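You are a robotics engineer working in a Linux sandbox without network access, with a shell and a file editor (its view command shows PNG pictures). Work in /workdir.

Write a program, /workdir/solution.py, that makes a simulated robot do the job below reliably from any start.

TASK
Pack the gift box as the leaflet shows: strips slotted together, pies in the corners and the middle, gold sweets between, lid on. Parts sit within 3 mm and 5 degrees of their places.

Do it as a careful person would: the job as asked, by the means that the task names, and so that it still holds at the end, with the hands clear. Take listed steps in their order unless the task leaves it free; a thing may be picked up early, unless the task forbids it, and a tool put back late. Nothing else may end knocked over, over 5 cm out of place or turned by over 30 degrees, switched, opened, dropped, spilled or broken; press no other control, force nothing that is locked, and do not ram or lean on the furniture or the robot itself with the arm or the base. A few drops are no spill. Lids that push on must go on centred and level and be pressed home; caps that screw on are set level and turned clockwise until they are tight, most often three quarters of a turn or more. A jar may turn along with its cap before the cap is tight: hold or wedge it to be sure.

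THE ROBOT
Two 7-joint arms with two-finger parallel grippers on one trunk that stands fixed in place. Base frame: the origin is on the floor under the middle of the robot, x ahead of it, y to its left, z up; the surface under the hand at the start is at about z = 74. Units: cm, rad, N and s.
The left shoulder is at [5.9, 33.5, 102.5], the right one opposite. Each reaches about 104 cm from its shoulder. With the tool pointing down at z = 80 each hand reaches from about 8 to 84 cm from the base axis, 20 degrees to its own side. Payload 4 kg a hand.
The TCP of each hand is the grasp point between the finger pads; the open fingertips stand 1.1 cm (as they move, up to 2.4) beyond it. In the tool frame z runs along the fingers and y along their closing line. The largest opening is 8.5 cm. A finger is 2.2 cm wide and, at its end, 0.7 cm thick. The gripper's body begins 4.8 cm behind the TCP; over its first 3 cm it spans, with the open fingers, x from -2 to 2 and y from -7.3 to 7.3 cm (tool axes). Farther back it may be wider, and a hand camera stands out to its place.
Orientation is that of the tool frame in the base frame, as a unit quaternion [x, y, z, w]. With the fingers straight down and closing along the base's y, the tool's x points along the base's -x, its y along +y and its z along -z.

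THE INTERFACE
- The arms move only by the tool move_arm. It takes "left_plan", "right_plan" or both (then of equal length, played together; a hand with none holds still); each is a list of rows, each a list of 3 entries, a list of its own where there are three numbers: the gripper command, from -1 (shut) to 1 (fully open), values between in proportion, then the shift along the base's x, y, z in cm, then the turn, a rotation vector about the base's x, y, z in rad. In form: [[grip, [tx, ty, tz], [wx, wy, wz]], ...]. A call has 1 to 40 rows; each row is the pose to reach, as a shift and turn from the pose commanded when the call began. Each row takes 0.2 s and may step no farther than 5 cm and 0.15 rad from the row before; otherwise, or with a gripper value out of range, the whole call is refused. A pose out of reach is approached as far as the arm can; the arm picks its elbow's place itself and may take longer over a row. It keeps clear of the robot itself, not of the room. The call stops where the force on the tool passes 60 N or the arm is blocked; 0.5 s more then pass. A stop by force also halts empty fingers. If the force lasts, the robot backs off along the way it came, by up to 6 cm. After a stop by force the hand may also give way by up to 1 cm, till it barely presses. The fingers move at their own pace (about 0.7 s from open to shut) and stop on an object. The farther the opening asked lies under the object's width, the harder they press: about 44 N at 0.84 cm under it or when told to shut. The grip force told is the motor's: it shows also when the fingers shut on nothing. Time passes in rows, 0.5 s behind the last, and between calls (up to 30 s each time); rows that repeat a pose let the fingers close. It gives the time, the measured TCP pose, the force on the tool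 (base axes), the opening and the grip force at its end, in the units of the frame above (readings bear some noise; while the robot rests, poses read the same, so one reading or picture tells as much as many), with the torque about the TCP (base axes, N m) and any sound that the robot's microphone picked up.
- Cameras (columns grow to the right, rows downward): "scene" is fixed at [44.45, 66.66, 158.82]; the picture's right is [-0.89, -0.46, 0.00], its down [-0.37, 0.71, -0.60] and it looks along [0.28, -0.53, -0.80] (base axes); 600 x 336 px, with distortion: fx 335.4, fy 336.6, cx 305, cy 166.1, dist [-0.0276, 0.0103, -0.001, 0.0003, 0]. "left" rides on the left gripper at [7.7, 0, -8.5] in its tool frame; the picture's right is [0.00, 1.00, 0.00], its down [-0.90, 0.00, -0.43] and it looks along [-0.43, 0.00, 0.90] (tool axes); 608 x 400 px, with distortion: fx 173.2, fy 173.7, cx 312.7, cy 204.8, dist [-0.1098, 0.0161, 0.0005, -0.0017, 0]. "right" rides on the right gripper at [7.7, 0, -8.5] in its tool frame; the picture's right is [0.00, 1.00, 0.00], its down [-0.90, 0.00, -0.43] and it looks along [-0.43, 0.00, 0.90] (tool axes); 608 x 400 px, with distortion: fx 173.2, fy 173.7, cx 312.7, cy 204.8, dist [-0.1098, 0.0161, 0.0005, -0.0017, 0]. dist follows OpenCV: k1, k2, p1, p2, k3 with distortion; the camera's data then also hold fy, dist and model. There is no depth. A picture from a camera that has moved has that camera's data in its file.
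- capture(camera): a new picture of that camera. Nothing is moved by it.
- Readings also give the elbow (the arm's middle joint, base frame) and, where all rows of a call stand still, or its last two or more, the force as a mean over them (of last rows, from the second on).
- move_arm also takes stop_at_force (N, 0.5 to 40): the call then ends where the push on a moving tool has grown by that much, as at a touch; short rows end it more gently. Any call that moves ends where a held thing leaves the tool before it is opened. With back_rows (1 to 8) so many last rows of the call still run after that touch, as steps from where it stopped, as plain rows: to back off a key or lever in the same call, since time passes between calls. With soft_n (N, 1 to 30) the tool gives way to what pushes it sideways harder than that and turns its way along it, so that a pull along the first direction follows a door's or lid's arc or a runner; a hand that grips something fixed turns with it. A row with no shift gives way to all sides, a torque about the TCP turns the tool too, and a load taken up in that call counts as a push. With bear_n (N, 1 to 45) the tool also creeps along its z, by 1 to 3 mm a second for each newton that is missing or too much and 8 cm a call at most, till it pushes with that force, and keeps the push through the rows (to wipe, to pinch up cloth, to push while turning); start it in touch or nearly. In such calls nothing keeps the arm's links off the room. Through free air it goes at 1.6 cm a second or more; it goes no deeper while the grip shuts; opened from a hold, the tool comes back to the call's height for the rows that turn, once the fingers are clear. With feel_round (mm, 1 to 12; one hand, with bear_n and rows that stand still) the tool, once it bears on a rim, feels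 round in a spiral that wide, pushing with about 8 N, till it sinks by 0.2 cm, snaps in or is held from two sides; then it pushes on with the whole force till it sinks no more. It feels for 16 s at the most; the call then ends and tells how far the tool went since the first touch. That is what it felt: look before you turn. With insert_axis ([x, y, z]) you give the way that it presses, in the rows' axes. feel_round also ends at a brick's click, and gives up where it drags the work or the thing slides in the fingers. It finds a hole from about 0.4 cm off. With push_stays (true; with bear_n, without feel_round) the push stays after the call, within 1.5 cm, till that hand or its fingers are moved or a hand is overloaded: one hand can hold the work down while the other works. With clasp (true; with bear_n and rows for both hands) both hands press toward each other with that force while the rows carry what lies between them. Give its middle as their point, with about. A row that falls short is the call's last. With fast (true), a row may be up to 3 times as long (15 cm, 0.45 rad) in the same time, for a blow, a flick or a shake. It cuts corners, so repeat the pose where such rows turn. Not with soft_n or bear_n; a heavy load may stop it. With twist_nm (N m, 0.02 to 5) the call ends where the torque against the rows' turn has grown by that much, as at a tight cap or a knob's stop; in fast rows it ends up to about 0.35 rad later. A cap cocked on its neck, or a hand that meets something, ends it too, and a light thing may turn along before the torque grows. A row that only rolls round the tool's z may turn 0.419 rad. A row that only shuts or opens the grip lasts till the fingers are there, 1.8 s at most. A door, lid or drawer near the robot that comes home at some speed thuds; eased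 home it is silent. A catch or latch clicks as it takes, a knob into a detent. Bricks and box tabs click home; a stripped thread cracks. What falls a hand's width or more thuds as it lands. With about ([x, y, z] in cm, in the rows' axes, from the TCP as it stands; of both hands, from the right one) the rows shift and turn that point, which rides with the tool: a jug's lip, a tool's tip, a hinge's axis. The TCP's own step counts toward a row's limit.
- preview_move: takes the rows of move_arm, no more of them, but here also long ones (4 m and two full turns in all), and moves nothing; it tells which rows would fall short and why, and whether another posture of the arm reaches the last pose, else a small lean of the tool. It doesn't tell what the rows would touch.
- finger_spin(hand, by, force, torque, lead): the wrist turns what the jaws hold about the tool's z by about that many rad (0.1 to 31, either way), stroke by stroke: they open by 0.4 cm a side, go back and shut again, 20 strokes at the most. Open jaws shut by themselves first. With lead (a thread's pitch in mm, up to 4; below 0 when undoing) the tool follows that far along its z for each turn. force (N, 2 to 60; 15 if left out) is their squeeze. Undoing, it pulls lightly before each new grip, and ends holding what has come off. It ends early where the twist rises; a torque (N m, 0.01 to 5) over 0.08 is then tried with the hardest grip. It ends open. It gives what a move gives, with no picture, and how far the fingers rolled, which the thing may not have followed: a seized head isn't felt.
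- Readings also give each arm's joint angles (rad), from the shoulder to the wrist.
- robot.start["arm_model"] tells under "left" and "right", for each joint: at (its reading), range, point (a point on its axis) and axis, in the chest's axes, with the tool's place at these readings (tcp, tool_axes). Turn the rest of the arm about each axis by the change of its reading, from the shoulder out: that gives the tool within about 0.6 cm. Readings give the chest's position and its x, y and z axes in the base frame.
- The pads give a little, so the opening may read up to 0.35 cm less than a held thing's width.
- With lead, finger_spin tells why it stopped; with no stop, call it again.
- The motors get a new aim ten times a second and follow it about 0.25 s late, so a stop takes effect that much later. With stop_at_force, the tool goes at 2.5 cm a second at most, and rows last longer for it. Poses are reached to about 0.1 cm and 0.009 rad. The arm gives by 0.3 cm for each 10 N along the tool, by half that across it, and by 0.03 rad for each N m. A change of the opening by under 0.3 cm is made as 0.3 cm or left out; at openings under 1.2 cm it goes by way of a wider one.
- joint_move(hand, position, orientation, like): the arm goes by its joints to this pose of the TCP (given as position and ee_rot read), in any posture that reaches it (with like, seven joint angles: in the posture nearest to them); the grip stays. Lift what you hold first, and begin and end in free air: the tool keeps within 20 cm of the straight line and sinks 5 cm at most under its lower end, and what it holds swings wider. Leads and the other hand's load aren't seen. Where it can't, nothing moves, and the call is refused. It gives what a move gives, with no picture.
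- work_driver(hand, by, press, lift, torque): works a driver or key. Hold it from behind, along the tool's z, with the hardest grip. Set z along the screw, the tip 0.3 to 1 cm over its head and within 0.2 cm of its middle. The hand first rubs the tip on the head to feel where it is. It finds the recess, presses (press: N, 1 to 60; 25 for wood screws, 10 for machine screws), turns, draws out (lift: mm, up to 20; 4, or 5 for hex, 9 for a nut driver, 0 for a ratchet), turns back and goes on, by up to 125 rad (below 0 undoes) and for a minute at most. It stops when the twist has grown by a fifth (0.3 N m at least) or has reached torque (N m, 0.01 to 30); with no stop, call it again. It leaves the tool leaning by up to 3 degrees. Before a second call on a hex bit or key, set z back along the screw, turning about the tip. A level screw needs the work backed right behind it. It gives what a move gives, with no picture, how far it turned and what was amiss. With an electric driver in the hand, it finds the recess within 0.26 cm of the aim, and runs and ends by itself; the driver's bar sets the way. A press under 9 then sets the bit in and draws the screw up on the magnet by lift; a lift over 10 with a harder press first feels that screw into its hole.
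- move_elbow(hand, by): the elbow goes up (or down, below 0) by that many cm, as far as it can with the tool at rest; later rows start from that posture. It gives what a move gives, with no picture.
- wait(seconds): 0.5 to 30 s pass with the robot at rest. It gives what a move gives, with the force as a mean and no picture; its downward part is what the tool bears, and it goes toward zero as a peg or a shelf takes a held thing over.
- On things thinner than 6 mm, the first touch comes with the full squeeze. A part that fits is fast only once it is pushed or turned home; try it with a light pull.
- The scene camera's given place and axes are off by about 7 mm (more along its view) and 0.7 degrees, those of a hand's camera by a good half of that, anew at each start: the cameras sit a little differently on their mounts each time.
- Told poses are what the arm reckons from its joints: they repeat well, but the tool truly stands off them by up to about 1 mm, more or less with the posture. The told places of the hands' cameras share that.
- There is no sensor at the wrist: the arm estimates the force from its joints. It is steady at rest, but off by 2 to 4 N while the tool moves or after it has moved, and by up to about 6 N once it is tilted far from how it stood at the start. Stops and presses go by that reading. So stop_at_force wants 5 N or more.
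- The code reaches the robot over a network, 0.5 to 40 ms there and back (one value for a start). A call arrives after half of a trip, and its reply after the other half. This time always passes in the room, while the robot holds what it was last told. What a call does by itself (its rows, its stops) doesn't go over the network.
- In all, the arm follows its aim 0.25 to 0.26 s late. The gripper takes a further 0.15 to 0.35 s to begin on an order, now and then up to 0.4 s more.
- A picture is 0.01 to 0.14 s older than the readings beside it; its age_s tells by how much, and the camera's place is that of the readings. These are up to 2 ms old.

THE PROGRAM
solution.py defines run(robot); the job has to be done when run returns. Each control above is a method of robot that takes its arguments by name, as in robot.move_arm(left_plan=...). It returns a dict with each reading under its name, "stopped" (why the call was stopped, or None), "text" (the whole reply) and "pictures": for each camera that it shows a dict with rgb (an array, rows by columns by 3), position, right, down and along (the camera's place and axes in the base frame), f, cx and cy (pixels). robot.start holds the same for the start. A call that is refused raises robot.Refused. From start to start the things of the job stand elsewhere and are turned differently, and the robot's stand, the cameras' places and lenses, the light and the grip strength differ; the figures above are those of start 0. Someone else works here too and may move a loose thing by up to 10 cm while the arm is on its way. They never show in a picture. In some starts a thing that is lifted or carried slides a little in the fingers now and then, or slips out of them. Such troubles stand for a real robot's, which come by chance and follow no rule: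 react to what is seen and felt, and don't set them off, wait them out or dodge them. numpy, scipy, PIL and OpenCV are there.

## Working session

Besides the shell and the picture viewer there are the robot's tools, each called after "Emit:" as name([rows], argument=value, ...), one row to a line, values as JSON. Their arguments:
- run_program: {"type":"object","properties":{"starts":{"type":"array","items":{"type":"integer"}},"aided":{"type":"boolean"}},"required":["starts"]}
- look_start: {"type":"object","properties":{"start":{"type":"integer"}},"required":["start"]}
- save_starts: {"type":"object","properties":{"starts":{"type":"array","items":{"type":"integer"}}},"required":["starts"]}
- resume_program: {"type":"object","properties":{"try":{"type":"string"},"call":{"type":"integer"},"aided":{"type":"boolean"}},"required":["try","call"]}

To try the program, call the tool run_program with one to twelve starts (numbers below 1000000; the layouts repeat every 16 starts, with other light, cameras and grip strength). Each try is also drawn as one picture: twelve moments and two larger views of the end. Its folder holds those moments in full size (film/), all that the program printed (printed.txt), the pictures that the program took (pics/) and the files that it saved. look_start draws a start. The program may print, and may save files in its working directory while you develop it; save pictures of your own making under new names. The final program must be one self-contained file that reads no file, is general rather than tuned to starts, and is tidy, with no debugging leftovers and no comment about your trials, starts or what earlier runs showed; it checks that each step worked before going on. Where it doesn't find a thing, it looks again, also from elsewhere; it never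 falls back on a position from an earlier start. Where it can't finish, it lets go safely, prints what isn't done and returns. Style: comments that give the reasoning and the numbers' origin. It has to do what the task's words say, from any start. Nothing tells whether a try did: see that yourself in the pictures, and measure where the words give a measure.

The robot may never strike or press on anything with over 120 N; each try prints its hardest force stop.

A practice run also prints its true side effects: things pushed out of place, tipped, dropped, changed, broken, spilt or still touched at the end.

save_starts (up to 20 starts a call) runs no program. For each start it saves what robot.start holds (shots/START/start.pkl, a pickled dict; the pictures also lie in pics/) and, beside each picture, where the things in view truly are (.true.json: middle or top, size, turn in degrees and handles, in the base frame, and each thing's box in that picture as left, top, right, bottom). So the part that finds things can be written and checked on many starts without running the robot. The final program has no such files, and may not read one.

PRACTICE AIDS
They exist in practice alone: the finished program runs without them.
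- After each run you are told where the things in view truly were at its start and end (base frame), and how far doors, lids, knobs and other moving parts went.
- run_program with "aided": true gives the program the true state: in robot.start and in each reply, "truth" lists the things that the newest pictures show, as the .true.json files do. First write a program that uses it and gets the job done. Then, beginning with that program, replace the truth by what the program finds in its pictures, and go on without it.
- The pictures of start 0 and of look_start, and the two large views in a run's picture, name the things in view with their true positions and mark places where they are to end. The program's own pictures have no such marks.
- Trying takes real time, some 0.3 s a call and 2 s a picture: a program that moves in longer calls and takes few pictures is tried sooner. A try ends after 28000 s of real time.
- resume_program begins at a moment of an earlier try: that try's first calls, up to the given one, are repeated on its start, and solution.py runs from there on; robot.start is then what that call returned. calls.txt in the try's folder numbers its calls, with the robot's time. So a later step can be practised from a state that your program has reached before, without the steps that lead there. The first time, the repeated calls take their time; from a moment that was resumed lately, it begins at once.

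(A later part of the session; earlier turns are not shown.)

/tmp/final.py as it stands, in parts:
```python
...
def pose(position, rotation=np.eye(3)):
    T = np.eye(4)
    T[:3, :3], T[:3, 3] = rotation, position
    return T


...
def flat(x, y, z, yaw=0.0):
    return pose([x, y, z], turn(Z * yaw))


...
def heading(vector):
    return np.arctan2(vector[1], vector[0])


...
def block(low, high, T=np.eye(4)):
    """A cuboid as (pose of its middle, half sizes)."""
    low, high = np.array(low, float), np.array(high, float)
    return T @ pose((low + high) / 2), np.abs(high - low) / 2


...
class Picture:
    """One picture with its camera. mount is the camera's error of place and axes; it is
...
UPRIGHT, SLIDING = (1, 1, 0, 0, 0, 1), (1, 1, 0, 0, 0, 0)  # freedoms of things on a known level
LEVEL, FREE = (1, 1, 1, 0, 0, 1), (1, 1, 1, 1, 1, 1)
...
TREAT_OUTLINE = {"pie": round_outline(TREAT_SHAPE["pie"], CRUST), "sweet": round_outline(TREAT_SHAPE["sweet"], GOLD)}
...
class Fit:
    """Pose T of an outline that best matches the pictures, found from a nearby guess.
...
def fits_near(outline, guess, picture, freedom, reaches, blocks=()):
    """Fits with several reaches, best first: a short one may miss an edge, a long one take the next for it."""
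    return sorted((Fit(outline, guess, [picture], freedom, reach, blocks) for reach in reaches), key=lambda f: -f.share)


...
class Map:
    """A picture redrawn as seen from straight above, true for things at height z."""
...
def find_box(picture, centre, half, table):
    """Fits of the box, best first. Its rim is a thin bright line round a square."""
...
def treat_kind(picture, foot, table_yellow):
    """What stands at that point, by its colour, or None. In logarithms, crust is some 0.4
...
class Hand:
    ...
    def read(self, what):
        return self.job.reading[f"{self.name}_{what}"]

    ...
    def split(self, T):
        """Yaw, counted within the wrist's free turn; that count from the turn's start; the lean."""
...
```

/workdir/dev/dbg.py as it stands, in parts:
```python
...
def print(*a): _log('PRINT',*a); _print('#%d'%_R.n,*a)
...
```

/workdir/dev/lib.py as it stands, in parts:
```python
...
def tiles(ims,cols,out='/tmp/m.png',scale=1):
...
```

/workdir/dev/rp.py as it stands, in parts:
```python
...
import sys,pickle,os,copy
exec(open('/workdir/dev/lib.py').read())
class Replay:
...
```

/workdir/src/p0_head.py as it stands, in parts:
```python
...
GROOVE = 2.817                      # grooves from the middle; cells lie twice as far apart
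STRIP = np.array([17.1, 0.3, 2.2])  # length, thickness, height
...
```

```bash
cd /workdir && cat > dev/chk.py <<'EOF'
# chk.py runs/... : measure a clean run from the left camera's last picture of the open box (the program centres with the right one)
exec(open('/workdir/dev/lib.py').read())
ims=[]
for run in sys.argv[1:]:
    fs=sorted(glob.glob(run+'/pics/*.png'),key=lambda f:int(f.split('/')[-1].split('_')[0]))
    def load(f): return Picture(dict(json.load(open(f[:-3]+'json')),rgb=cv2.imread(f)[...,::-1]),np.zeros(6),[])
    for f in fs[::-1]:
        if 'left' not in f: continue
        p=load(f); c=p.eye+p.told[:3,2]*8; b=find_box(p,c,14,74)[:1]
        b=b and fits_near(box_outline,b[0].T,p,FREE,(.8,1.6))[0]
        if b and b.count>230: break
    B=b.T; walls=[block([8.3,-9,-4.2],[9,9,0],B@flat(0,0,0,k*np.pi/2)) for k in range(4)]
    st=[B@flat(0,0,0,k*np.pi/2)@pose([0,GROOVE,-2.6]) for k in range(4)]; bl=walls+[(T,STRIP/2) for T in st]
    m=Map(p,B[:3,3],16,74); y=np.median(m.yellow[m.valid&(np.linalg.norm(m.points-B[:3,3],axis=2)>14)])
    F=[];ok=True
    for i in(-1,0,1):
        for j in(-1,0,1):
            k='sweet' if (i+j)%2 else 'pie'; F.append(Fit(TREAT_OUTLINE[k],B@pose([i*5.634,j*5.634,-3.7]),[p],SLIDING,.9,bl)); ok&=treat_kind(p,F[-1].T[:3,3],y)==k
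    G=[Fit(strip_outline,T,[p],(0,1,0,0,0,1),.4,walls) for T in st]
    print(run[5:],f.split('/')[-1],'box %.2f kinds %s; treats off max %.2f (share %.2f); strips off %.2f cm %.1f deg'%(b.share,ok,max(np.hypot(*f.step[:2]) for f in F),min(f.share for f in F),max(abs(g.step[1]) for g in G),57*max(abs(g.step[5]) for g in G)))
    im=Map(p,B[:3,3],11,B[2,3]-1.5,.1,heading(B[:3,0])).rgb[::-1,::-1].copy(); cv2.putText(im,run[9:],(5,14),0,.5,(0,0,255)); ims.append(im)
tiles(ims,min(6,len(ims)))
EOF
python3 dev/chk.py runs/042*
```

```text
042_start103 446_left.png box 0.95 kinds True; treats off max 0.13 (share 0.82); strips off 0.06 cm 0.2 deg
042_start104 449_left.png box 0.95 kinds True; treats off max 0.13 (share 0.77); strips off 0.27 cm 0.3 deg
042_start105 436_left.png box 0.96 kinds True; treats off max 0.16 (share 0.87); strips off 0.02 cm 0.1 deg
042_start106 445_left.png box 0.97 kinds True; treats off max 0.23 (share 0.87); strips off 0.28 cm 0.4 deg
042_start107 442_left.png box 1.00 kinds True; treats off max 0.14 (share 0.87); strips off 0.04 cm 0.1 deg
042_start108 515_left.png box 0.89 kinds True; treats off max 0.12 (share 0.70); strips off 0.25 cm 0.4 deg
042_start109 436_left.png box 0.96 kinds True; treats off max 0.13 (share 0.77); strips off 0.09 cm 0.5 deg
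042_start110 448_left.png box 0.93 kinds True; treats off max 0.10 (share 0.82); strips off 0.05 cm 0.2 deg
042_start111 452_left.png box 1.00 kinds True; treats off max 0.14 (share 0.77); strips off 0.13 cm 1.4 deg
042_start112 449_left.png box 0.95 kinds True; treats off max 0.09 (share 0.82); strips off 0.02 cm 0.4 deg
042_start113 429_left.png box 0.94 kinds True; treats off max 0.10 (share 0.83); strips off 0.06 cm 0.3 deg
042_start114 462_left.png box 1.00 kinds True; treats off max 0.13 (share 0.88); strips off 0.13 cm 1.7 deg
```

View /tmp/m.png

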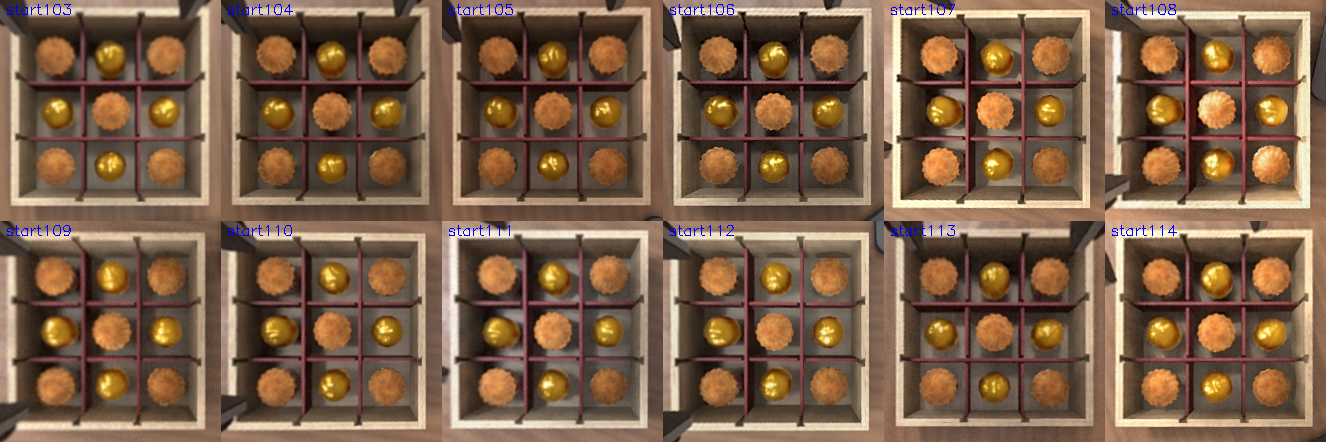

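View /workdir/runs/042_start108/film.png

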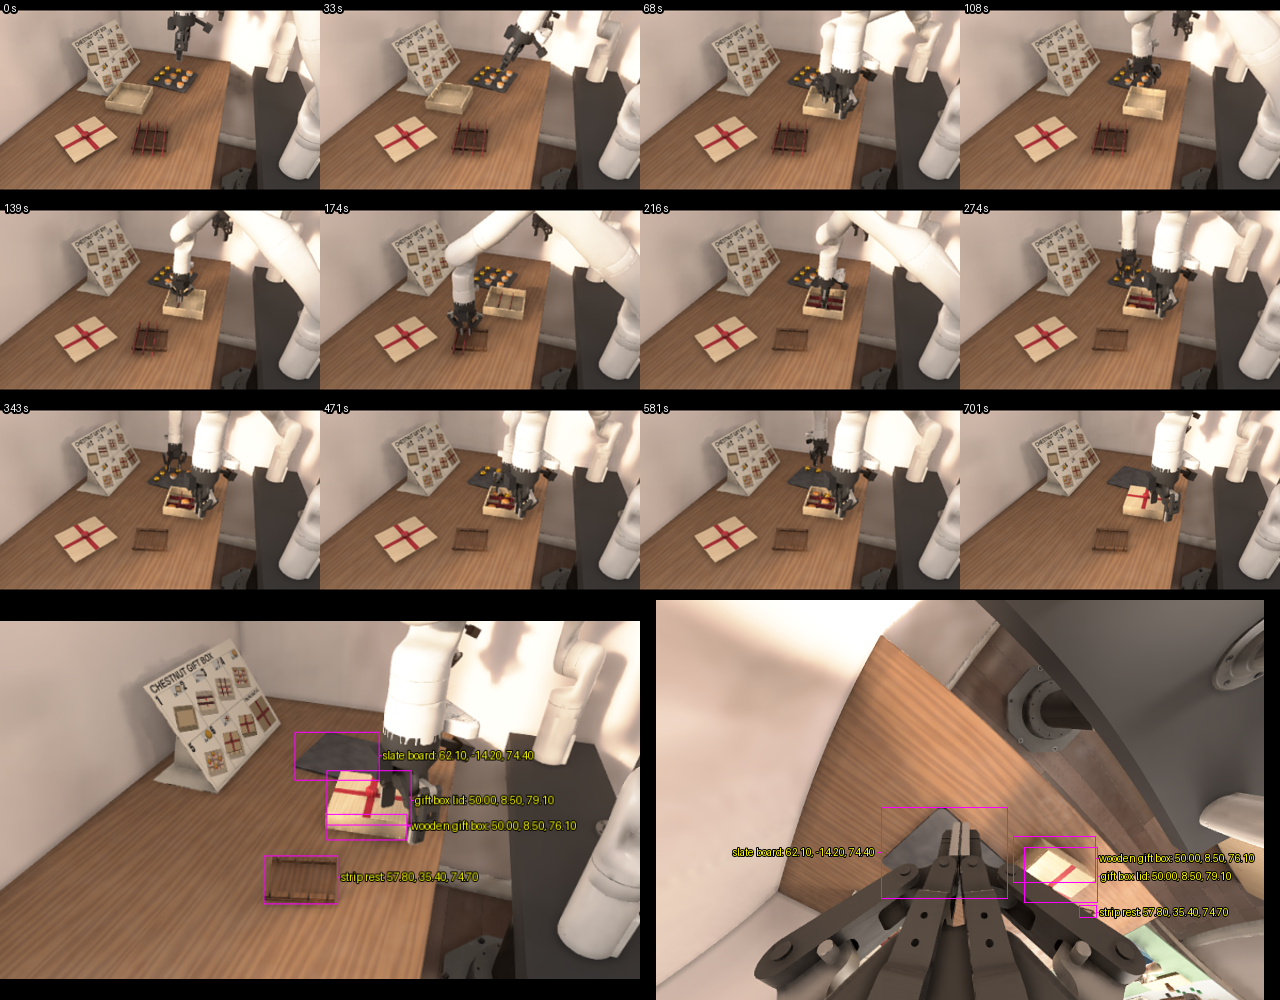

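```bash
cd /workdir && cmp solution.py dev/final_042.py && echo same && wc -l solution.py && grep -nE "open\(|pickle|truth|DEV|imwrite|np\.load|np\.save|start [0-9]+|trial|earlier run" solution.py | head -20; awk 'length>125' solution.py | wc -l; sed -n 1,140p solution.py
```

```text
same
1920 solution.py
12
"""Pack the gift box: two pairs of slotted strips, five pies, four sweets, the lid.

The left hand does strips and lid, the right hand pies and sweets; whichever hand is
idle lends its camera as a second eye. Things are found by shape and colour and then
measured by fitting their known outlines to the pictures. Each step is checked by sight
or touch; a part that was moved or has slipped is looked for and taken up again.
Units: cm, rad, N.
"""
import itertools

import cv2
import numpy as np
from scipy.spatial.transform import Rotation

DEG = np.pi / 180
X, Y, Z = np.eye(3)

# ---- The parts, measured from pictures and by touch --------------------------------
BOX_HALF, BOX_WALL = 9.0, 0.7       # 18 cm square outside
BOX_RIM, BOX_FLOOR = 4.2, 0.5       # heights over the table
GROOVE = 2.817                      # grooves from the middle; cells lie twice as far apart
STRIP = np.array([17.1, 0.3, 2.2])  # length, thickness, height
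RACK_SEAT, RACK_COMB = 0.6, 1.4     # the strips stand this high, held by two combs that high
SLATE_HALF, SLATE_TOP = 11.5, 0.8   # the board under pies and sweets
LID_TOP, LID_PLATE = 1.0, 0.4       # top face over the table; plate alone, without its plug
RIBBON_HALF = 0.9
KNOB_RADIUS, KNOB_HEIGHT = 1.5, 2.1
TREAT_HEIGHT = {"pie": 2.7, "sweet": 2.6}

# Profiles of (radius, height). A pie is known by its crust, which sits on a paper cup; a sweet is a dome.
TREAT_SHAPE = {"pie": [(1.9, 1.85), (1.9, 1.92), (1.2, 2.4), (0.01, 2.7)],
               "sweet": [(1.4, 0)] + [(1.66 * np.cos(a), 1 + 1.6 * np.sin(a)) for a in np.linspace(0, 1.5, 9)]}
PIE_CUP = [(1.63, 0), (1.87, 1.65)]

# Fingertips over the treat's foot, its width there, and the opening that frees it.
# The sweet's sides are upright for their lowest 0.7 cm only.
TREAT_GRIP = {"pie": (1.1, 3.93, 4.05), "sweet": (0.2, 3.48, 3.8)}


# ---- Geometry: a pose is a 4 x 4 matrix --------------------------------------------
def pose(position, rotation=np.eye(3)):
    T = np.eye(4)
    T[:3, :3], T[:3, 3] = rotation, position
    return T


def turn(vector):
    return Rotation.from_rotvec(vector).as_matrix()


def flat(x, y, z, yaw=0.0):
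    return pose([x, y, z], turn(Z * yaw))


def nudge(T, step):
    """T shifted and turned by a 6-vector that is given in its own axes."""
    return T @ pose(step[:3], turn(step[3:]))


def apply(T, points):
    return np.asarray(points, float) @ T[:3, :3].T + T[:3, 3]


def inverse(T):
    return pose(-T[:3, :3].T @ T[:3, 3], T[:3, :3].T)


def heading(vector):
    return np.arctan2(vector[1], vector[0])


def wrap(angle, period=2 * np.pi):
    return (angle + period / 2) % period - period / 2


def unit(v):
    return v / np.maximum(np.linalg.norm(v, axis=-1, keepdims=True), 1e-9)


def along(angle):
    return np.array([np.cos(angle), np.sin(angle), 0.0])


def tip_length(opening):
    """How far the fingertips stand beyond the TCP: they swing on links 5.7 cm long.
    Gives 1.08 open, 2.26 at 4 cm and 2.41 shut, as touching the table does."""
    return np.sqrt(5.715 ** 2 - (opening / 2 - 0.54) ** 2) - 3.27


def block(low, high, T=np.eye(4)):
    """A cuboid as (pose of its middle, half sizes)."""
    low, high = np.array(low, float), np.array(high, float)
    return T @ pose((low + high) / 2), np.abs(high - low) / 2


def hand_blocks(tool, opening, own):
    """Cuboids that cover a gripper, to tell what it hides from a camera."""
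    y, tip = opening / 2, tip_length(opening)
    blocks = [block([-3.8, -4.4, -15], [3.8, 4.4, -6.4], tool)]
    for side in (1, -1):
        swing = np.arctan2(-side * (y - 0.54), tip + 3.27)
        link = tool @ pose([0, side * 1.27, -7.8], turn(X * swing))
        blocks += [block([-1.25, side * (y - 0.02), tip - 3.9], [1.25, side * (y + 0.9), tip], tool),
                   block([-1.5, side * (y + 0.1), tip - 5.3], [1.5, side * (y + 1.6), tip - 1], tool),
                   block([-1.4, side * (y + 0.5), -9], [1.4, side * (y + 3.4), tip - 4], tool),
                   block([-1.2, side * 2.0, -9.5], [1.2, side * 7.5, tip - 6.5], tool),
                   block([-2.0, -0.7, 0], [2.0, 0.7, 6.4], link)]
    if not own:  # wrist and camera
        blocks += [block([-6, -6, -38], [6, 6, -13], tool), block([3, -3, -14], [11, 3, -7.5], tool)]
    return blocks


def hand_skin(opening):
    """Points on those sides of a hand that could meet something below it, in the tool frame. A finger
    is 2.2 by 0.7 cm for its last 0.5 cm; above that a link, 1.5 cm wide, makes it 1.35 thick.
    Then come the gripper's body, the wrist and the camera."""
    fingers = [[x * half, side * (opening / 2 + y * thick), tip_length(opening) - back]
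               for back, half, thick in ((0, 1.1, 0.7), (0.55, 0.75, 1.35), (2.2, 1.1, 1.5), (4.0, 1.4, 3.0), (7.0, 2.0, 4.5))
               for x in np.linspace(-1, 1, 10) for y in np.linspace(0, 1, 6) for side in (1, -1)]
    body = [[x, y, z] for x, z in ((-3.8, -6.4), (3.8, -6.4), (-3.8, -9), (-4.7, -12), (7, -7.5), (9, -7.5), (11, -7.5))
            for y in np.linspace(-3.5, 3.5, 15)]
    return np.array(fingers + body)


def sunk(points, blocks, margin):
    """How far the points would have to rise to be above all those level cuboids."""
    depths = [half[2] - q[(np.abs(q[:, :2]) < half[:2] + margin).all(1), 2]
              for q, half in ((apply(inverse(T), points), half) for T, half in blocks)]
    return np.concatenate(depths + [[-9]]).max()


def hidden(eye, points, blocks):
    """Which points lie behind one of the cuboids, seen from eye."""
    out = np.zeros(len(points), bool)
    for T, half in blocks:
        start = (eye - T[:3, 3]) @ T[:3, :3]
        way = (points - eye) @ T[:3, :3]
        way[np.abs(way) < 1e-9] = 1e-9
        a, b = (-half - start) / way, (half - start) / way
        enter, leave = np.minimum(a, b).max(1), np.maximum(a, b).min(1)
```

Emit:
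run_program(starts=[115,116,117,118,119,120,121,122,131,132,133,134])

```text
start 115: the program ran to its end; ended at 600 s after 430 calls; force stops 0; side effects: none; picture: runs/043_start115/film.png
truly, at the start (base frame, cm): wooden gift box middle [66.5, 8.4, 76.1], turned -89.0 degrees; slotted card strip middle [53.0, 31.6, 75.7], turned -86.0 degrees; slotted card strip middle [56.6, 31.8, 75.7], turned -86.0 degrees; slotted card strip middle [60.2, 32.1, 75.7], turned -86.0 degrees; slotted card strip middle [63.8, 32.3, 75.7], turned -86.0 degrees; little pie middle [59.9, -14.3, 76.2], turned -96.0 degrees; foil wrapped sweet middle [65.6, -29.4, 76.1], turned -59.0 degrees; little pie middle [59.2, -21.5, 76.2], turned -22.0 degrees; foil wrapped sweet middle [74.3, -15.8, 76.1], turned 15.0 degrees; little pie middle [58.5, -28.7, 76.2], turned 52.0 degrees; foil wrapped sweet middle [73.5, -23.0, 76.1], turned 89.0 degrees; little pie middle [67.1, -15.1, 76.2], turned 126.0 degrees; foil wrapped sweet middle [72.8, -30.1, 76.1], turned 163.0 degrees; little pie middle [66.4, -22.2, 76.2], turned -160.0 degrees; gift box lid middle [87.8, 26.5, 75.5], turned -99.0 degrees; slate board middle [66.4, -22.2, 74.4], turned -96.0 degrees
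truly, at the end (base frame, cm): wooden gift box middle [55.6, 3.3, 76.1], turned -89.0 degrees; gift box lid middle [55.6, 3.4, 79.1], turned 91.0 degrees; strip rest middle [58.4, 32.0, 74.7], turned -86.0 degrees; slate board middle [66.4, -22.2, 74.4], turned -96.0 degrees
The box is packed and closed.

start 116: the program ran to its end; ended at 605 s after 439 calls; force stops 0; side effects: none; picture: runs/043_start116/film.png
truly, at the start (base frame, cm): wooden gift box middle [69.4, 7.6, 76.1], turned -108.0 degrees; slotted card strip middle [59.4, 30.2, 75.7], turned -75.0 degrees; slotted card strip middle [62.8, 31.1, 75.7], turned -75.0 degrees; slotted card strip middle [66.3, 32.1, 75.7], turned -75.0 degrees; slotted card strip middle [69.8, 33.0, 75.7], turned -75.0 degrees; little pie middle [55.2, -16.5, 76.2], turned -77.0 degrees; foil wrapped sweet middle [65.6, -28.8, 76.1], turned -40.0 degrees; little pie middle [56.9, -23.5, 76.2], turned -3.0 degrees; foil wrapped sweet middle [69.2, -13.2, 76.1], turned 34.0 degrees; little pie middle [58.6, -30.5, 76.2], turned 71.0 degrees; foil wrapped sweet middle [70.9, -20.2, 76.1], turned 108.0 degrees; little pie middle [62.2, -14.8, 76.2], turned 145.0 degrees; foil wrapped sweet middle [72.6, -27.2, 76.1], turned -178.0 degrees; little pie middle [63.9, -21.8, 76.2], turned -141.0 degrees; gift box lid middle [93.7, 33.5, 75.5], turned 165.0 degrees; strip rest middle [64.6, 31.6, 74.7], turned -75.0 degrees
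truly, at the end (base frame, cm): wooden gift box middle [54.5, 3.8, 76.1], turned -108.0 degrees; gift box lid middle [54.6, 3.8, 79.1], turned 72.0 degrees; slate board middle [63.9, -21.8, 74.4], turned -77.0 degrees; strip rest middle [64.5, 31.6, 74.7], turned -75.0 degrees
a pie: the pie is no longer where it was
The box is packed and closed.

start 117: the program ran to its end; ended at 605 s after 437 calls; force stops 0; side effects: none; picture: runs/043_start117/film.png
truly, at the start (base frame, cm): wooden gift box middle [64.7, 6.3, 76.1], turned -102.0 degrees; slotted card strip middle [55.3, 28.6, 75.7], turned -96.0 degrees; slotted card strip middle [58.9, 28.2, 75.7], turned -96.0 degrees; slotted card strip middle [62.4, 27.8, 75.7], turned -96.0 degrees; slotted card strip middle [66.0, 27.4, 75.7], turned -96.0 degrees; little pie middle [55.7, -16.1, 76.2], turned -82.0 degrees; foil wrapped sweet middle [64.8, -29.4, 76.1], turned -45.0 degrees; little pie middle [56.7, -23.3, 76.2], turned -8.0 degrees; foil wrapped sweet middle [69.9, -14.1, 76.1], turned 29.0 degrees; little pie middle [57.7, -30.4, 76.2], turned 66.0 degrees; foil wrapped sweet middle [70.9, -21.3, 76.1], turned 103.0 degrees; little pie middle [62.8, -15.1, 76.2], turned 140.0 degrees; foil wrapped sweet middle [71.9, -28.4, 76.1], turned 177.0 degrees; little pie middle [63.8, -22.3, 76.2], turned -146.0 degrees; gift box lid middle [84.2, 32.1, 75.5], turned -86.0 degrees; slate board middle [63.8, -22.3, 74.4], turned -82.0 degrees
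truly, at the end (base frame, cm): wooden gift box middle [55.1, 3.8, 76.1], turned -101.0 degrees; gift box lid middle [55.1, 3.9, 79.1], turned 169.0 degrees; strip rest middle [60.8, 27.9, 74.7], turned -95.0 degrees; slate board middle [63.8, -22.3, 74.4], turned -82.0 degrees
The box is packed and closed.

start 118: the program ran to its end; ended at 601 s after 437 calls; force stops 0; side effects: none; picture: runs/043_start118/film.png
truly, at the start (base frame, cm): wooden gift box middle [66.0, 16.2, 76.1], turned -91.0 degrees; slotted card strip middle [50.2, 33.9, 75.7], turned -71.0 degrees; slotted card strip middle [53.7, 35.1, 75.7], turned -71.0 degrees; slotted card strip middle [57.1, 36.2, 75.7], turned -71.0 degrees; slotted card strip middle [60.5, 37.4, 75.7], turned -71.0 degrees; little pie middle [60.6, -3.8, 76.2], turned -90.0 degrees; foil wrapped sweet middle [67.7, -18.2, 76.1], turned -53.0 degrees; little pie middle [60.5, -11.0, 76.2], turned -16.0 degrees; foil wrapped sweet middle [75.0, -3.9, 76.1], turned 21.0 degrees; little pie middle [60.5, -18.2, 76.2], turned 58.0 degrees; foil wrapped sweet middle [74.9, -11.1, 76.1], turned 95.0 degrees; little pie middle [67.8, -3.8, 76.2], turned 132.0 degrees; foil wrapped sweet middle [74.9, -18.3, 76.1], turned 169.0 degrees; little pie middle [67.7, -11.0, 76.2], turned -154.0 degrees; gift box lid middle [77.4, 43.4, 75.5], turned -116.0 degrees; slate board middle [67.7, -11.0, 74.4], turned -90.0 degrees
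truly, at the end (base frame, cm): wooden gift box middle [48.6, 11.6, 76.1], turned -91.0 degrees; gift box lid middle [48.6, 11.7, 79.1], turned 89.0 degrees; strip rest middle [55.4, 35.7, 74.7], turned -72.0 degrees; slate board middle [67.7, -11.0, 74.4], turned -90.0 degrees
The box is packed and closed.

start 119: the program ran to its end; ended at 612 s after 432 calls; force stops 0; side effects: none; picture: runs/043_start119/film.png
truly, at the start (base frame, cm): wooden gift box middle [75.3, 5.2, 76.1], turned -98.0 degrees; slotted card strip middle [67.7, 32.0, 75.7], turned -90.0 degrees; slotted card strip middle [71.3, 32.0, 75.7], turned -90.0 degrees; slotted card strip middle [74.9, 32.0, 75.7], turned -90.0 degrees; slotted card strip middle [78.5, 32.0, 75.7], turned -90.0 degrees; little pie middle [62.3, -16.0, 76.2], turned -96.0 degrees; foil wrapped sweet middle [67.9, -31.0, 76.1], turned -59.0 degrees; little pie middle [61.5, -23.1, 76.2], turned -22.0 degrees; foil wrapped sweet middle [76.6, -17.5, 76.1], turned 15.0 degrees; little pie middle [60.8, -30.3, 76.2], turned 52.0 degrees; foil wrapped sweet middle [75.9, -24.7, 76.1], turned 89.0 degrees; little pie middle [69.5, -16.7, 76.2], turned 126.0 degrees; foil wrapped sweet middle [75.1, -31.8, 76.1], turned 163.0 degrees; little pie middle [68.7, -23.9, 76.2], turned -160.0 degrees; gift box lid middle [102.7, 24.4, 75.5], turned -128.0 degrees; slate board middle [68.7, -23.9, 74.4], turned -96.0 degrees
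truly, at the end (base frame, cm): wooden gift box middle [56.9, 0.3, 76.1], turned -98.0 degrees; gift box lid middle [56.9, 0.4, 79.1], turned 173.0 degrees; slate board middle [68.7, -23.9, 74.4], turned -96.0 degrees; strip rest middle [73.3, 32.0, 74.7], turned -90.0 degrees
The box is packed and closed.

start 120: the program ran to its end; ended at 733 s after 548 calls; force stops 0; side effects: none; picture: runs/043_start120/film.png
truly, at the start (base frame, cm): wooden gift box middle [57.3, 5.0, 76.1], turned -97.0 degrees; slotted card strip middle [46.8, 29.4, 75.7], turned -80.0 degrees; slotted card strip middle [50.4, 30.0, 75.7], turned -80.0 degrees; slotted card strip middle [53.9, 30.7, 75.7], turned -80.0 degrees; slotted card strip middle [57.4, 31.3, 75.7], turned -80.0 degrees; little pie middle [50.0, -21.8, 76.2], turned -62.0 degrees; foil wrapped sweet middle [63.2, -31.0, 76.1], turned -25.0 degrees; little pie middle [53.4, -28.1, 76.2], turned 12.0 degrees; foil wrapped sweet middle [62.7, -14.9, 76.1], turned 49.0 degrees; little pie middle [56.9, -34.5, 76.2], turned 86.0 degrees; foil wrapped sweet middle [66.1, -21.3, 76.1], turned 123.0 degrees; little pie middle [56.3, -18.4, 76.2], turned 160.0 degrees; foil wrapped sweet middle [69.5, -27.6, 76.1], turned -163.0 degrees; little pie middle [59.8, -24.7, 76.2], turned -126.0 degrees; gift box lid middle [80.1, 29.9, 75.5], turned -90.0 degrees; slate board middle [59.8, -24.7, 74.4], turned -62.0 degrees
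truly, at the end (base frame, cm): wooden gift box middle [54.7, 4.8, 76.1], turned -97.0 degrees; gift box lid middle [54.7, 4.8, 79.1], turned 173.0 degrees; strip rest middle [52.1, 30.4, 74.7], turned -79.0 degrees; slate board middle [59.8, -24.7, 74.4], turned -62.0 degrees
a sweet: it has slipped out of the fingers
the lid: it has slipped out of the fingers
the lid: it has slipped out of the fingers
The box is packed and closed.

start 121: the program ran to its end; ended at 603 s after 438 calls; force stops 0; side effects: none; picture: runs/043_start121/film.png
truly, at the start (base frame, cm): wooden gift box middle [59.1, 19.6, 76.1], turned -96.0 degrees; slotted card strip middle [45.5, 41.1, 75.7], turned -67.0 degrees; slotted card strip middle [48.8, 42.5, 75.7], turned -67.0 degrees; slotted card strip middle [52.1, 43.9, 75.7], turned -67.0 degrees; slotted card strip middle [55.4, 45.4, 75.7], turned -67.0 degrees; little pie middle [41.6, -10.9, 76.2], turned -48.0 degrees; foil wrapped sweet middle [56.6, -16.9, 76.1], turned -11.0 degrees; little pie middle [46.4, -16.3, 76.2], turned 26.0 degrees; foil wrapped sweet middle [52.4, -1.3, 76.1], turned 63.0 degrees; little pie middle [51.2, -21.7, 76.2], turned 100.0 degrees; foil wrapped sweet middle [57.2, -6.7, 76.1], turned 137.0 degrees; little pie middle [47.0, -6.1, 76.2], turned 174.0 degrees; foil wrapped sweet middle [61.9, -12.1, 76.1], turned -149.0 degrees; little pie middle [51.8, -11.5, 76.2], turned -112.0 degrees; gift box lid middle [71.5, 45.0, 75.5], turned -96.0 degrees; slate board middle [51.8, -11.5, 74.4], turned -48.0 degrees
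truly, at the end (base frame, cm): wooden gift box middle [41.7, 14.6, 76.1], turned -96.0 degrees; gift box lid middle [41.8, 14.6, 79.1], turned 84.0 degrees; strip rest middle [50.6, 43.2, 74.7], turned -66.0 degrees; slate board middle [51.8, -11.5, 74.4], turned -48.0 degrees
The box is packed and closed.

start 122: the program ran to its end; ended at 707 s after 521 calls; force stops 0; side effects: none; picture: runs/043_start122/film.png
truly, at the start (base frame, cm): wooden gift box middle [69.6, 2.3, 76.1], turned -106.0 degrees; slotted card strip middle [56.5, 24.3, 75.7], turned -85.0 degrees; slotted card strip middle [60.1, 24.6, 75.7], turned -85.0 degrees; slotted card strip middle [63.7, 24.9, 75.7], turned -85.0 degrees; slotted card strip middle [67.2, 25.2, 75.7], turned -85.0 degrees; little pie middle [51.3, -20.2, 76.2], turned -69.0 degrees; foil wrapped sweet middle [63.2, -31.1, 76.1], turned -32.0 degrees; little pie middle [53.9, -26.9, 76.2], turned 5.0 degrees; foil wrapped sweet middle [64.8, -15.1, 76.1], turned 42.0 degrees; little pie middle [56.4, -33.7, 76.2], turned 79.0 degrees; foil wrapped sweet middle [67.3, -21.8, 76.1], turned 116.0 degrees; little pie middle [58.1, -17.7, 76.2], turned 153.0 degrees; foil wrapped sweet middle [69.9, -28.6, 76.1], turned -170.0 degrees; little pie middle [60.6, -24.4, 76.2], turned -133.0 degrees; gift box lid middle [87.8, 39.5, 75.5], turned 101.0 degrees; slate board middle [60.6, -24.4, 74.4], turned -69.0 degrees
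truly, at the end (base frame, cm): wooden gift box middle [47.0, -0.4, 76.1], turned -106.0 degrees; gift box lid middle [47.0, -0.4, 79.1], turned -16.0 degrees; slate board middle [60.6, -24.4, 74.4], turned -69.0 degrees; strip rest middle [61.8, 24.8, 74.7], turned -84.0 degrees
a strip: it has slipped out of the fingers
a strip: it has slipped out of the fingers
The box is packed and closed.

start 131: the program ran to its end; ended at 609 s after 450 calls; force stops 0; side effects: none; picture: runs/043_start131/film.png
truly, at the start (base frame, cm): wooden gift box middle [66.5, 8.4, 76.1], turned -89.0 degrees; slotted card strip middle [53.0, 31.6, 75.7], turned -86.0 degrees; slotted card strip middle [56.6, 31.8, 75.7], turned -86.0 degrees; slotted card strip middle [60.2, 32.1, 75.7], turned -86.0 degrees; slotted card strip middle [63.8, 32.3, 75.7], turned -86.0 degrees; little pie middle [59.9, -14.3, 76.2], turned -96.0 degrees; foil wrapped sweet middle [65.6, -29.4, 76.1], turned -59.0 degrees; little pie middle [59.2, -21.5, 76.2], turned -22.0 degrees; foil wrapped sweet middle [74.3, -15.8, 76.1], turned 15.0 degrees; little pie middle [58.5, -28.7, 76.2], turned 52.0 degrees; foil wrapped sweet middle [73.5, -23.0, 76.1], turned 89.0 degrees; little pie middle [67.1, -15.1, 76.2], turned 126.0 degrees; foil wrapped sweet middle [72.8, -30.1, 76.1], turned 163.0 degrees; little pie middle [66.4, -22.2, 76.2], turned -160.0 degrees; gift box lid middle [87.8, 26.5, 75.5], turned -99.0 degrees; slate board middle [66.4, -22.2, 74.4], turned -96.0 degrees
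truly, at the end (base frame, cm): wooden gift box middle [55.9, 3.4, 76.1], turned -89.0 degrees; gift box lid middle [56.0, 3.4, 79.1], turned 91.0 degrees; strip rest middle [58.4, 32.0, 74.7], turned -86.0 degrees; slate board middle [66.4, -22.2, 74.4], turned -96.0 degrees
a sweet: the sweet is no longer where it was
The box is packed and closed.

start 132: the program ran to its end; ended at 587 s after 430 calls; force stops 0; side effects: none; picture: runs/043_start132/film.png
truly, at the start (base frame, cm): wooden gift box middle [69.4, 7.6, 76.1], turned -108.0 degrees; slotted card strip middle [59.4, 30.2, 75.7], turned -75.0 degrees; slotted card strip middle [62.8, 31.1, 75.7], turned -75.0 degrees; slotted card strip middle [66.3, 32.1, 75.7], turned -75.0 degrees; slotted card strip middle [69.8, 33.0, 75.7], turned -75.0 degrees; little pie middle [55.2, -16.5, 76.2], turned -77.0 degrees; foil wrapped sweet middle [65.6, -28.8, 76.1], turned -40.0 degrees; little pie middle [56.9, -23.5, 76.2], turned -3.0 degrees; foil wrapped sweet middle [69.2, -13.2, 76.1], turned 34.0 degrees; little pie middle [58.6, -30.5, 76.2], turned 71.0 degrees; foil wrapped sweet middle [70.9, -20.2, 76.1], turned 108.0 degrees; little pie middle [62.2, -14.8, 76.2], turned 145.0 degrees; foil wrapped sweet middle [72.6, -27.2, 76.1], turned -178.0 degrees; little pie middle [63.9, -21.8, 76.2], turned -141.0 degrees; gift box lid middle [93.7, 33.5, 75.5], turned 165.0 degrees; slate board middle [63.9, -21.8, 74.4], turned -77.0 degrees
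truly, at the end (base frame, cm): wooden gift box middle [53.8, 3.6, 76.1], turned -108.0 degrees; gift box lid middle [53.8, 3.6, 79.1], turned 73.0 degrees; slate board middle [63.9, -21.8, 74.4], turned -77.0 degrees; strip rest middle [64.6, 31.6, 74.7], turned -75.0 degrees
The box is packed and closed.

start 133: the program ran to its end; ended at 614 s after 445 calls; force stops 0; side effects: none; picture: runs/043_start133/film.png
truly, at the start (base frame, cm): wooden gift box middle [64.7, 6.3, 76.1], turned -102.0 degrees; slotted card strip middle [55.3, 28.6, 75.7], turned -96.0 degrees; slotted card strip middle [58.9, 28.2, 75.7], turned -96.0 degrees; slotted card strip middle [62.4, 27.8, 75.7], turned -96.0 degrees; slotted card strip middle [66.0, 27.4, 75.7], turned -96.0 degrees; little pie middle [55.7, -16.1, 76.2], turned -82.0 degrees; foil wrapped sweet middle [64.8, -29.4, 76.1], turned -45.0 degrees; little pie middle [56.7, -23.3, 76.2], turned -8.0 degrees; foil wrapped sweet middle [69.9, -14.1, 76.1], turned 29.0 degrees; little pie middle [57.7, -30.4, 76.2], turned 66.0 degrees; foil wrapped sweet middle [70.9, -21.3, 76.1], turned 103.0 degrees; little pie middle [62.8, -15.1, 76.2], turned 140.0 degrees; foil wrapped sweet middle [71.9, -28.4, 76.1], turned 177.0 degrees; little pie middle [63.8, -22.3, 76.2], turned -146.0 degrees; gift box lid middle [84.2, 32.1, 75.5], turned -86.0 degrees; slate board middle [63.8, -22.3, 74.4], turned -82.0 degrees
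truly, at the end (base frame, cm): wooden gift box middle [55.2, 3.8, 76.1], turned -101.0 degrees; gift box lid middle [55.2, 3.8, 79.1], turned 169.0 degrees; strip rest middle [60.7, 28.0, 74.7], turned -97.0 degrees; slate board middle [63.8, -22.3, 74.4], turned -82.0 degrees
The box is packed and closed.

start 134: the program ran to its end; ended at 845 s after 591 calls; force stops 0; side effects: none; picture: runs/043_start134/film.png
truly, at the start (base frame, cm): wooden gift box middle [66.0, 16.2, 76.1], turned -91.0 degrees; slotted card strip middle [50.2, 33.9, 75.7], turned -71.0 degrees; slotted card strip middle [53.7, 35.1, 75.7], turned -71.0 degrees; slotted card strip middle [57.1, 36.2, 75.7], turned -71.0 degrees; slotted card strip middle [60.5, 37.4, 75.7], turned -71.0 degrees; little pie middle [60.6, -3.8, 76.2], turned -90.0 degrees; foil wrapped sweet middle [67.7, -18.2, 76.1], turned -53.0 degrees; little pie middle [60.5, -11.0, 76.2], turned -16.0 degrees; foil wrapped sweet middle [75.0, -3.9, 76.1], turned 21.0 degrees; little pie middle [60.5, -18.2, 76.2], turned 58.0 degrees; foil wrapped sweet middle [74.9, -11.1, 76.1], turned 95.0 degrees; little pie middle [67.8, -3.8, 76.2], turned 132.0 degrees; foil wrapped sweet middle [74.9, -18.3, 76.1], turned 169.0 degrees; little pie middle [67.7, -11.0, 76.2], turned -154.0 degrees; gift box lid middle [77.4, 43.4, 75.5], turned -116.0 degrees; strip rest middle [55.4, 35.7, 74.7], turned -71.0 degrees
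truly, at the end (base frame, cm): wooden gift box middle [48.7, 12.1, 76.1], turned -92.0 degrees; slotted card strip middle [51.6, 12.0, 75.6], turned -92.0 degrees; slotted card strip middle [46.0, 12.2, 75.6], turned -92.0 degrees; slotted card strip middle [48.7, 9.3, 75.6], turned 178.0 degrees; slotted card strip middle [48.9, 14.9, 75.6], turned 178.0 degrees; little pie middle [51.2, -44.2, 71.8], turned 3.0 degrees; foil wrapped sweet middle [67.7, -18.2, 76.1], turned -53.0 degrees; little pie middle [43.3, 17.8, 75.9], turned 17.0 degrees; foil wrapped sweet middle [75.0, -3.9, 76.1], turned 21.0 degrees; little pie middle [54.3, 6.3, 75.9], turned 88.0 degrees; foil wrapped sweet middle [74.9, -11.1, 76.1], turned 95.0 degrees; little pie middle [54.6, 17.6, 75.9], turned 149.0 degrees; foil wrapped sweet middle [74.9, -18.3, 76.1], turned 169.0 degrees; little pie middle [48.8, 12.2, 75.9], turned -129.0 degrees; gift box lid middle [77.4, 43.4, 75.5], turned -116.0 degrees; slate board middle [67.7, -11.0, 74.4], turned -90.0 degrees
a strip: it has slipped out of the fingers
a pie: it has slipped out of the fingers
a pie: it has slipped out of the fingers
a pie: the pie is no longer where it was
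a pie: the pie is no longer where it was
a pie: a pie is not to be seen
a pie: a pie is not to be seen
a pie: the pie is no longer where it was
a pie: a pie is not to be seen
a pie: a pie is not to be seen
a pie: the pie is no longer where it was
a pie: the pie is no longer where it was
a pie: the pie is no longer where it was
a pie: a pie is not to be seen
a pie: the pie is no longer where it was
gave up on a pie
Not in place: lid (1), pies (1), sweets (4)
```

View /workdir/runs/043_start134/film.png

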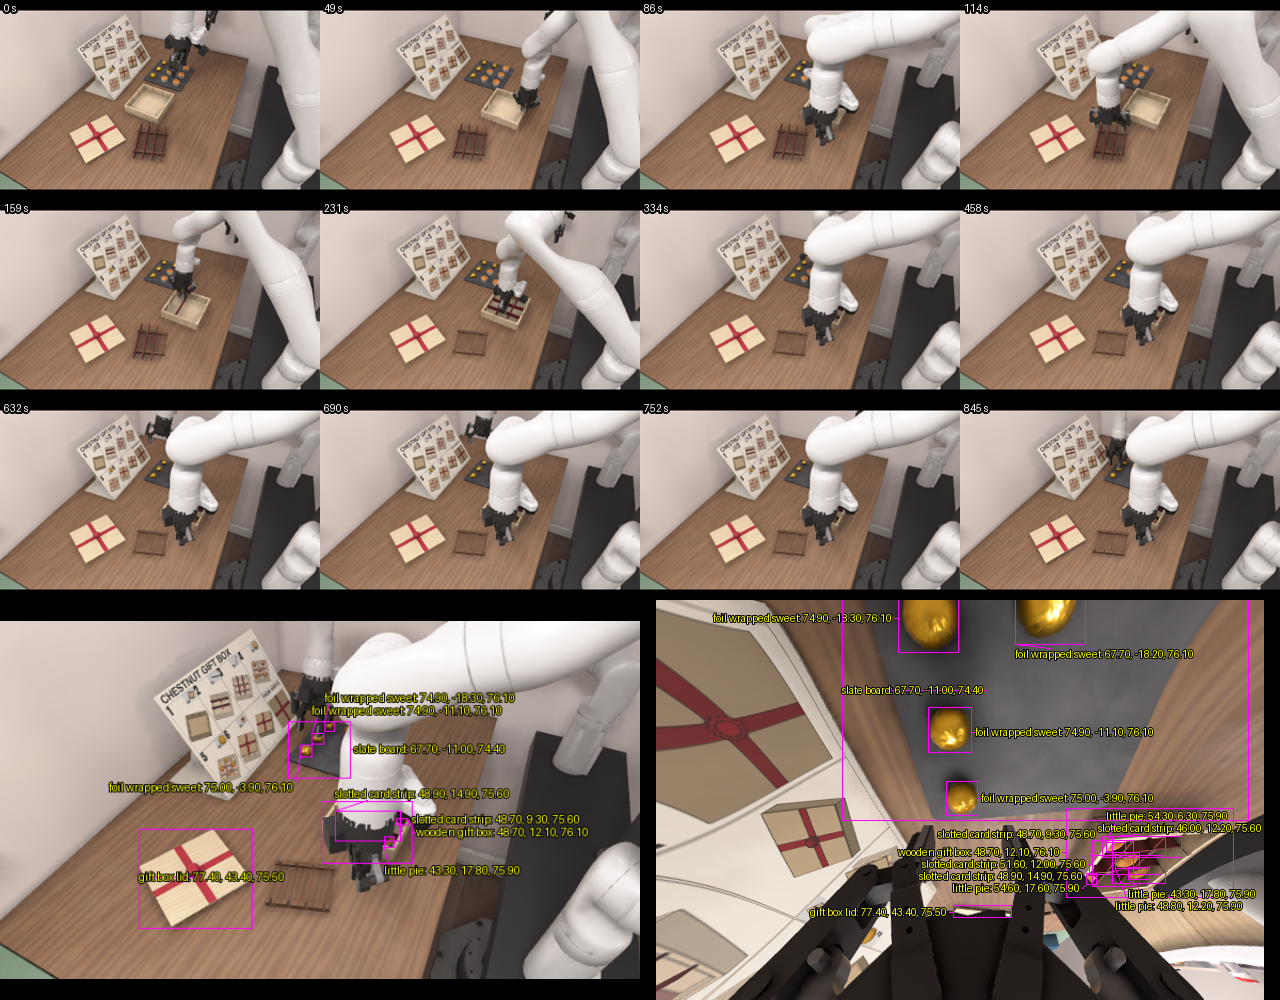

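```bash
cd /workdir && python3 dev/chk.py runs/043* 2>&1 | tail -30; ls runs/043_start134; ls runs/043_start134/pics | wc -l; wc -l src/p*.py; cat dev/see.py | head -50
```

```text
043_start115 437_left.png box 0.94 kinds True; treats off max 0.14 (share 0.98); strips off 0.04 cm 0.6 deg
043_start116 447_left.png box 0.99 kinds True; treats off max 0.12 (share 0.85); strips off 0.18 cm 1.6 deg
043_start117 445_left.png box 0.96 kinds True; treats off max 0.14 (share 0.87); strips off 0.05 cm 0.2 deg
043_start118 446_left.png box 0.93 kinds True; treats off max 0.11 (share 0.77); strips off 0.03 cm 0.2 deg
043_start119 438_left.png box 0.93 kinds True; treats off max 0.16 (share 0.75); strips off 0.07 cm 0.3 deg
043_start120 536_left.png box 1.00 kinds True; treats off max 0.13 (share 1.00); strips off 0.17 cm 0.8 deg
043_start121 444_left.png box 0.94 kinds True; treats off max 0.09 (share 0.83); strips off 0.05 cm 0.2 deg
043_start122 533_left.png box 0.94 kinds True; treats off max 0.14 (share 0.78); strips off 0.28 cm 0.3 deg
043_start131 458_left.png box 0.95 kinds True; treats off max 0.17 (share 0.83); strips off 0.04 cm 0.1 deg
043_start132 437_left.png box 0.99 kinds True; treats off max 0.15 (share 0.85); strips off 0.19 cm 0.3 deg
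043_start133 455_left.png box 0.95 kinds True; treats off max 0.14 (share 0.87); strips off 0.18 cm 0.3 deg
043_start134 179_left.png box 0.78 kinds False; treats off max 0.93 (share 0.00); strips off 0.04 cm 0.4 deg
calls.txt
film
film.png
pics
printed.txt
solution.py
268
    37 src/p0_head.py
   145 src/p1_geom.py
   162 src/p2_fit.py
   323 src/p3_find.py
   218 src/p4_hand.py
   331 src/p5_job.py
   229 src/p6_strips.py
   278 src/p7_treats.py
   138 src/p8_lid.py
    63 src/p9_whole.py
  1924 total
exec(open('/workdir/dev/rp.py').read())
S=shots(sys.argv[1]); print(sorted(S))
tiles([S[min(j for j in S if j>=int(k))].rgb[::-1,::-1][:,54:-54] for k in sys.argv[2:]],3)
```

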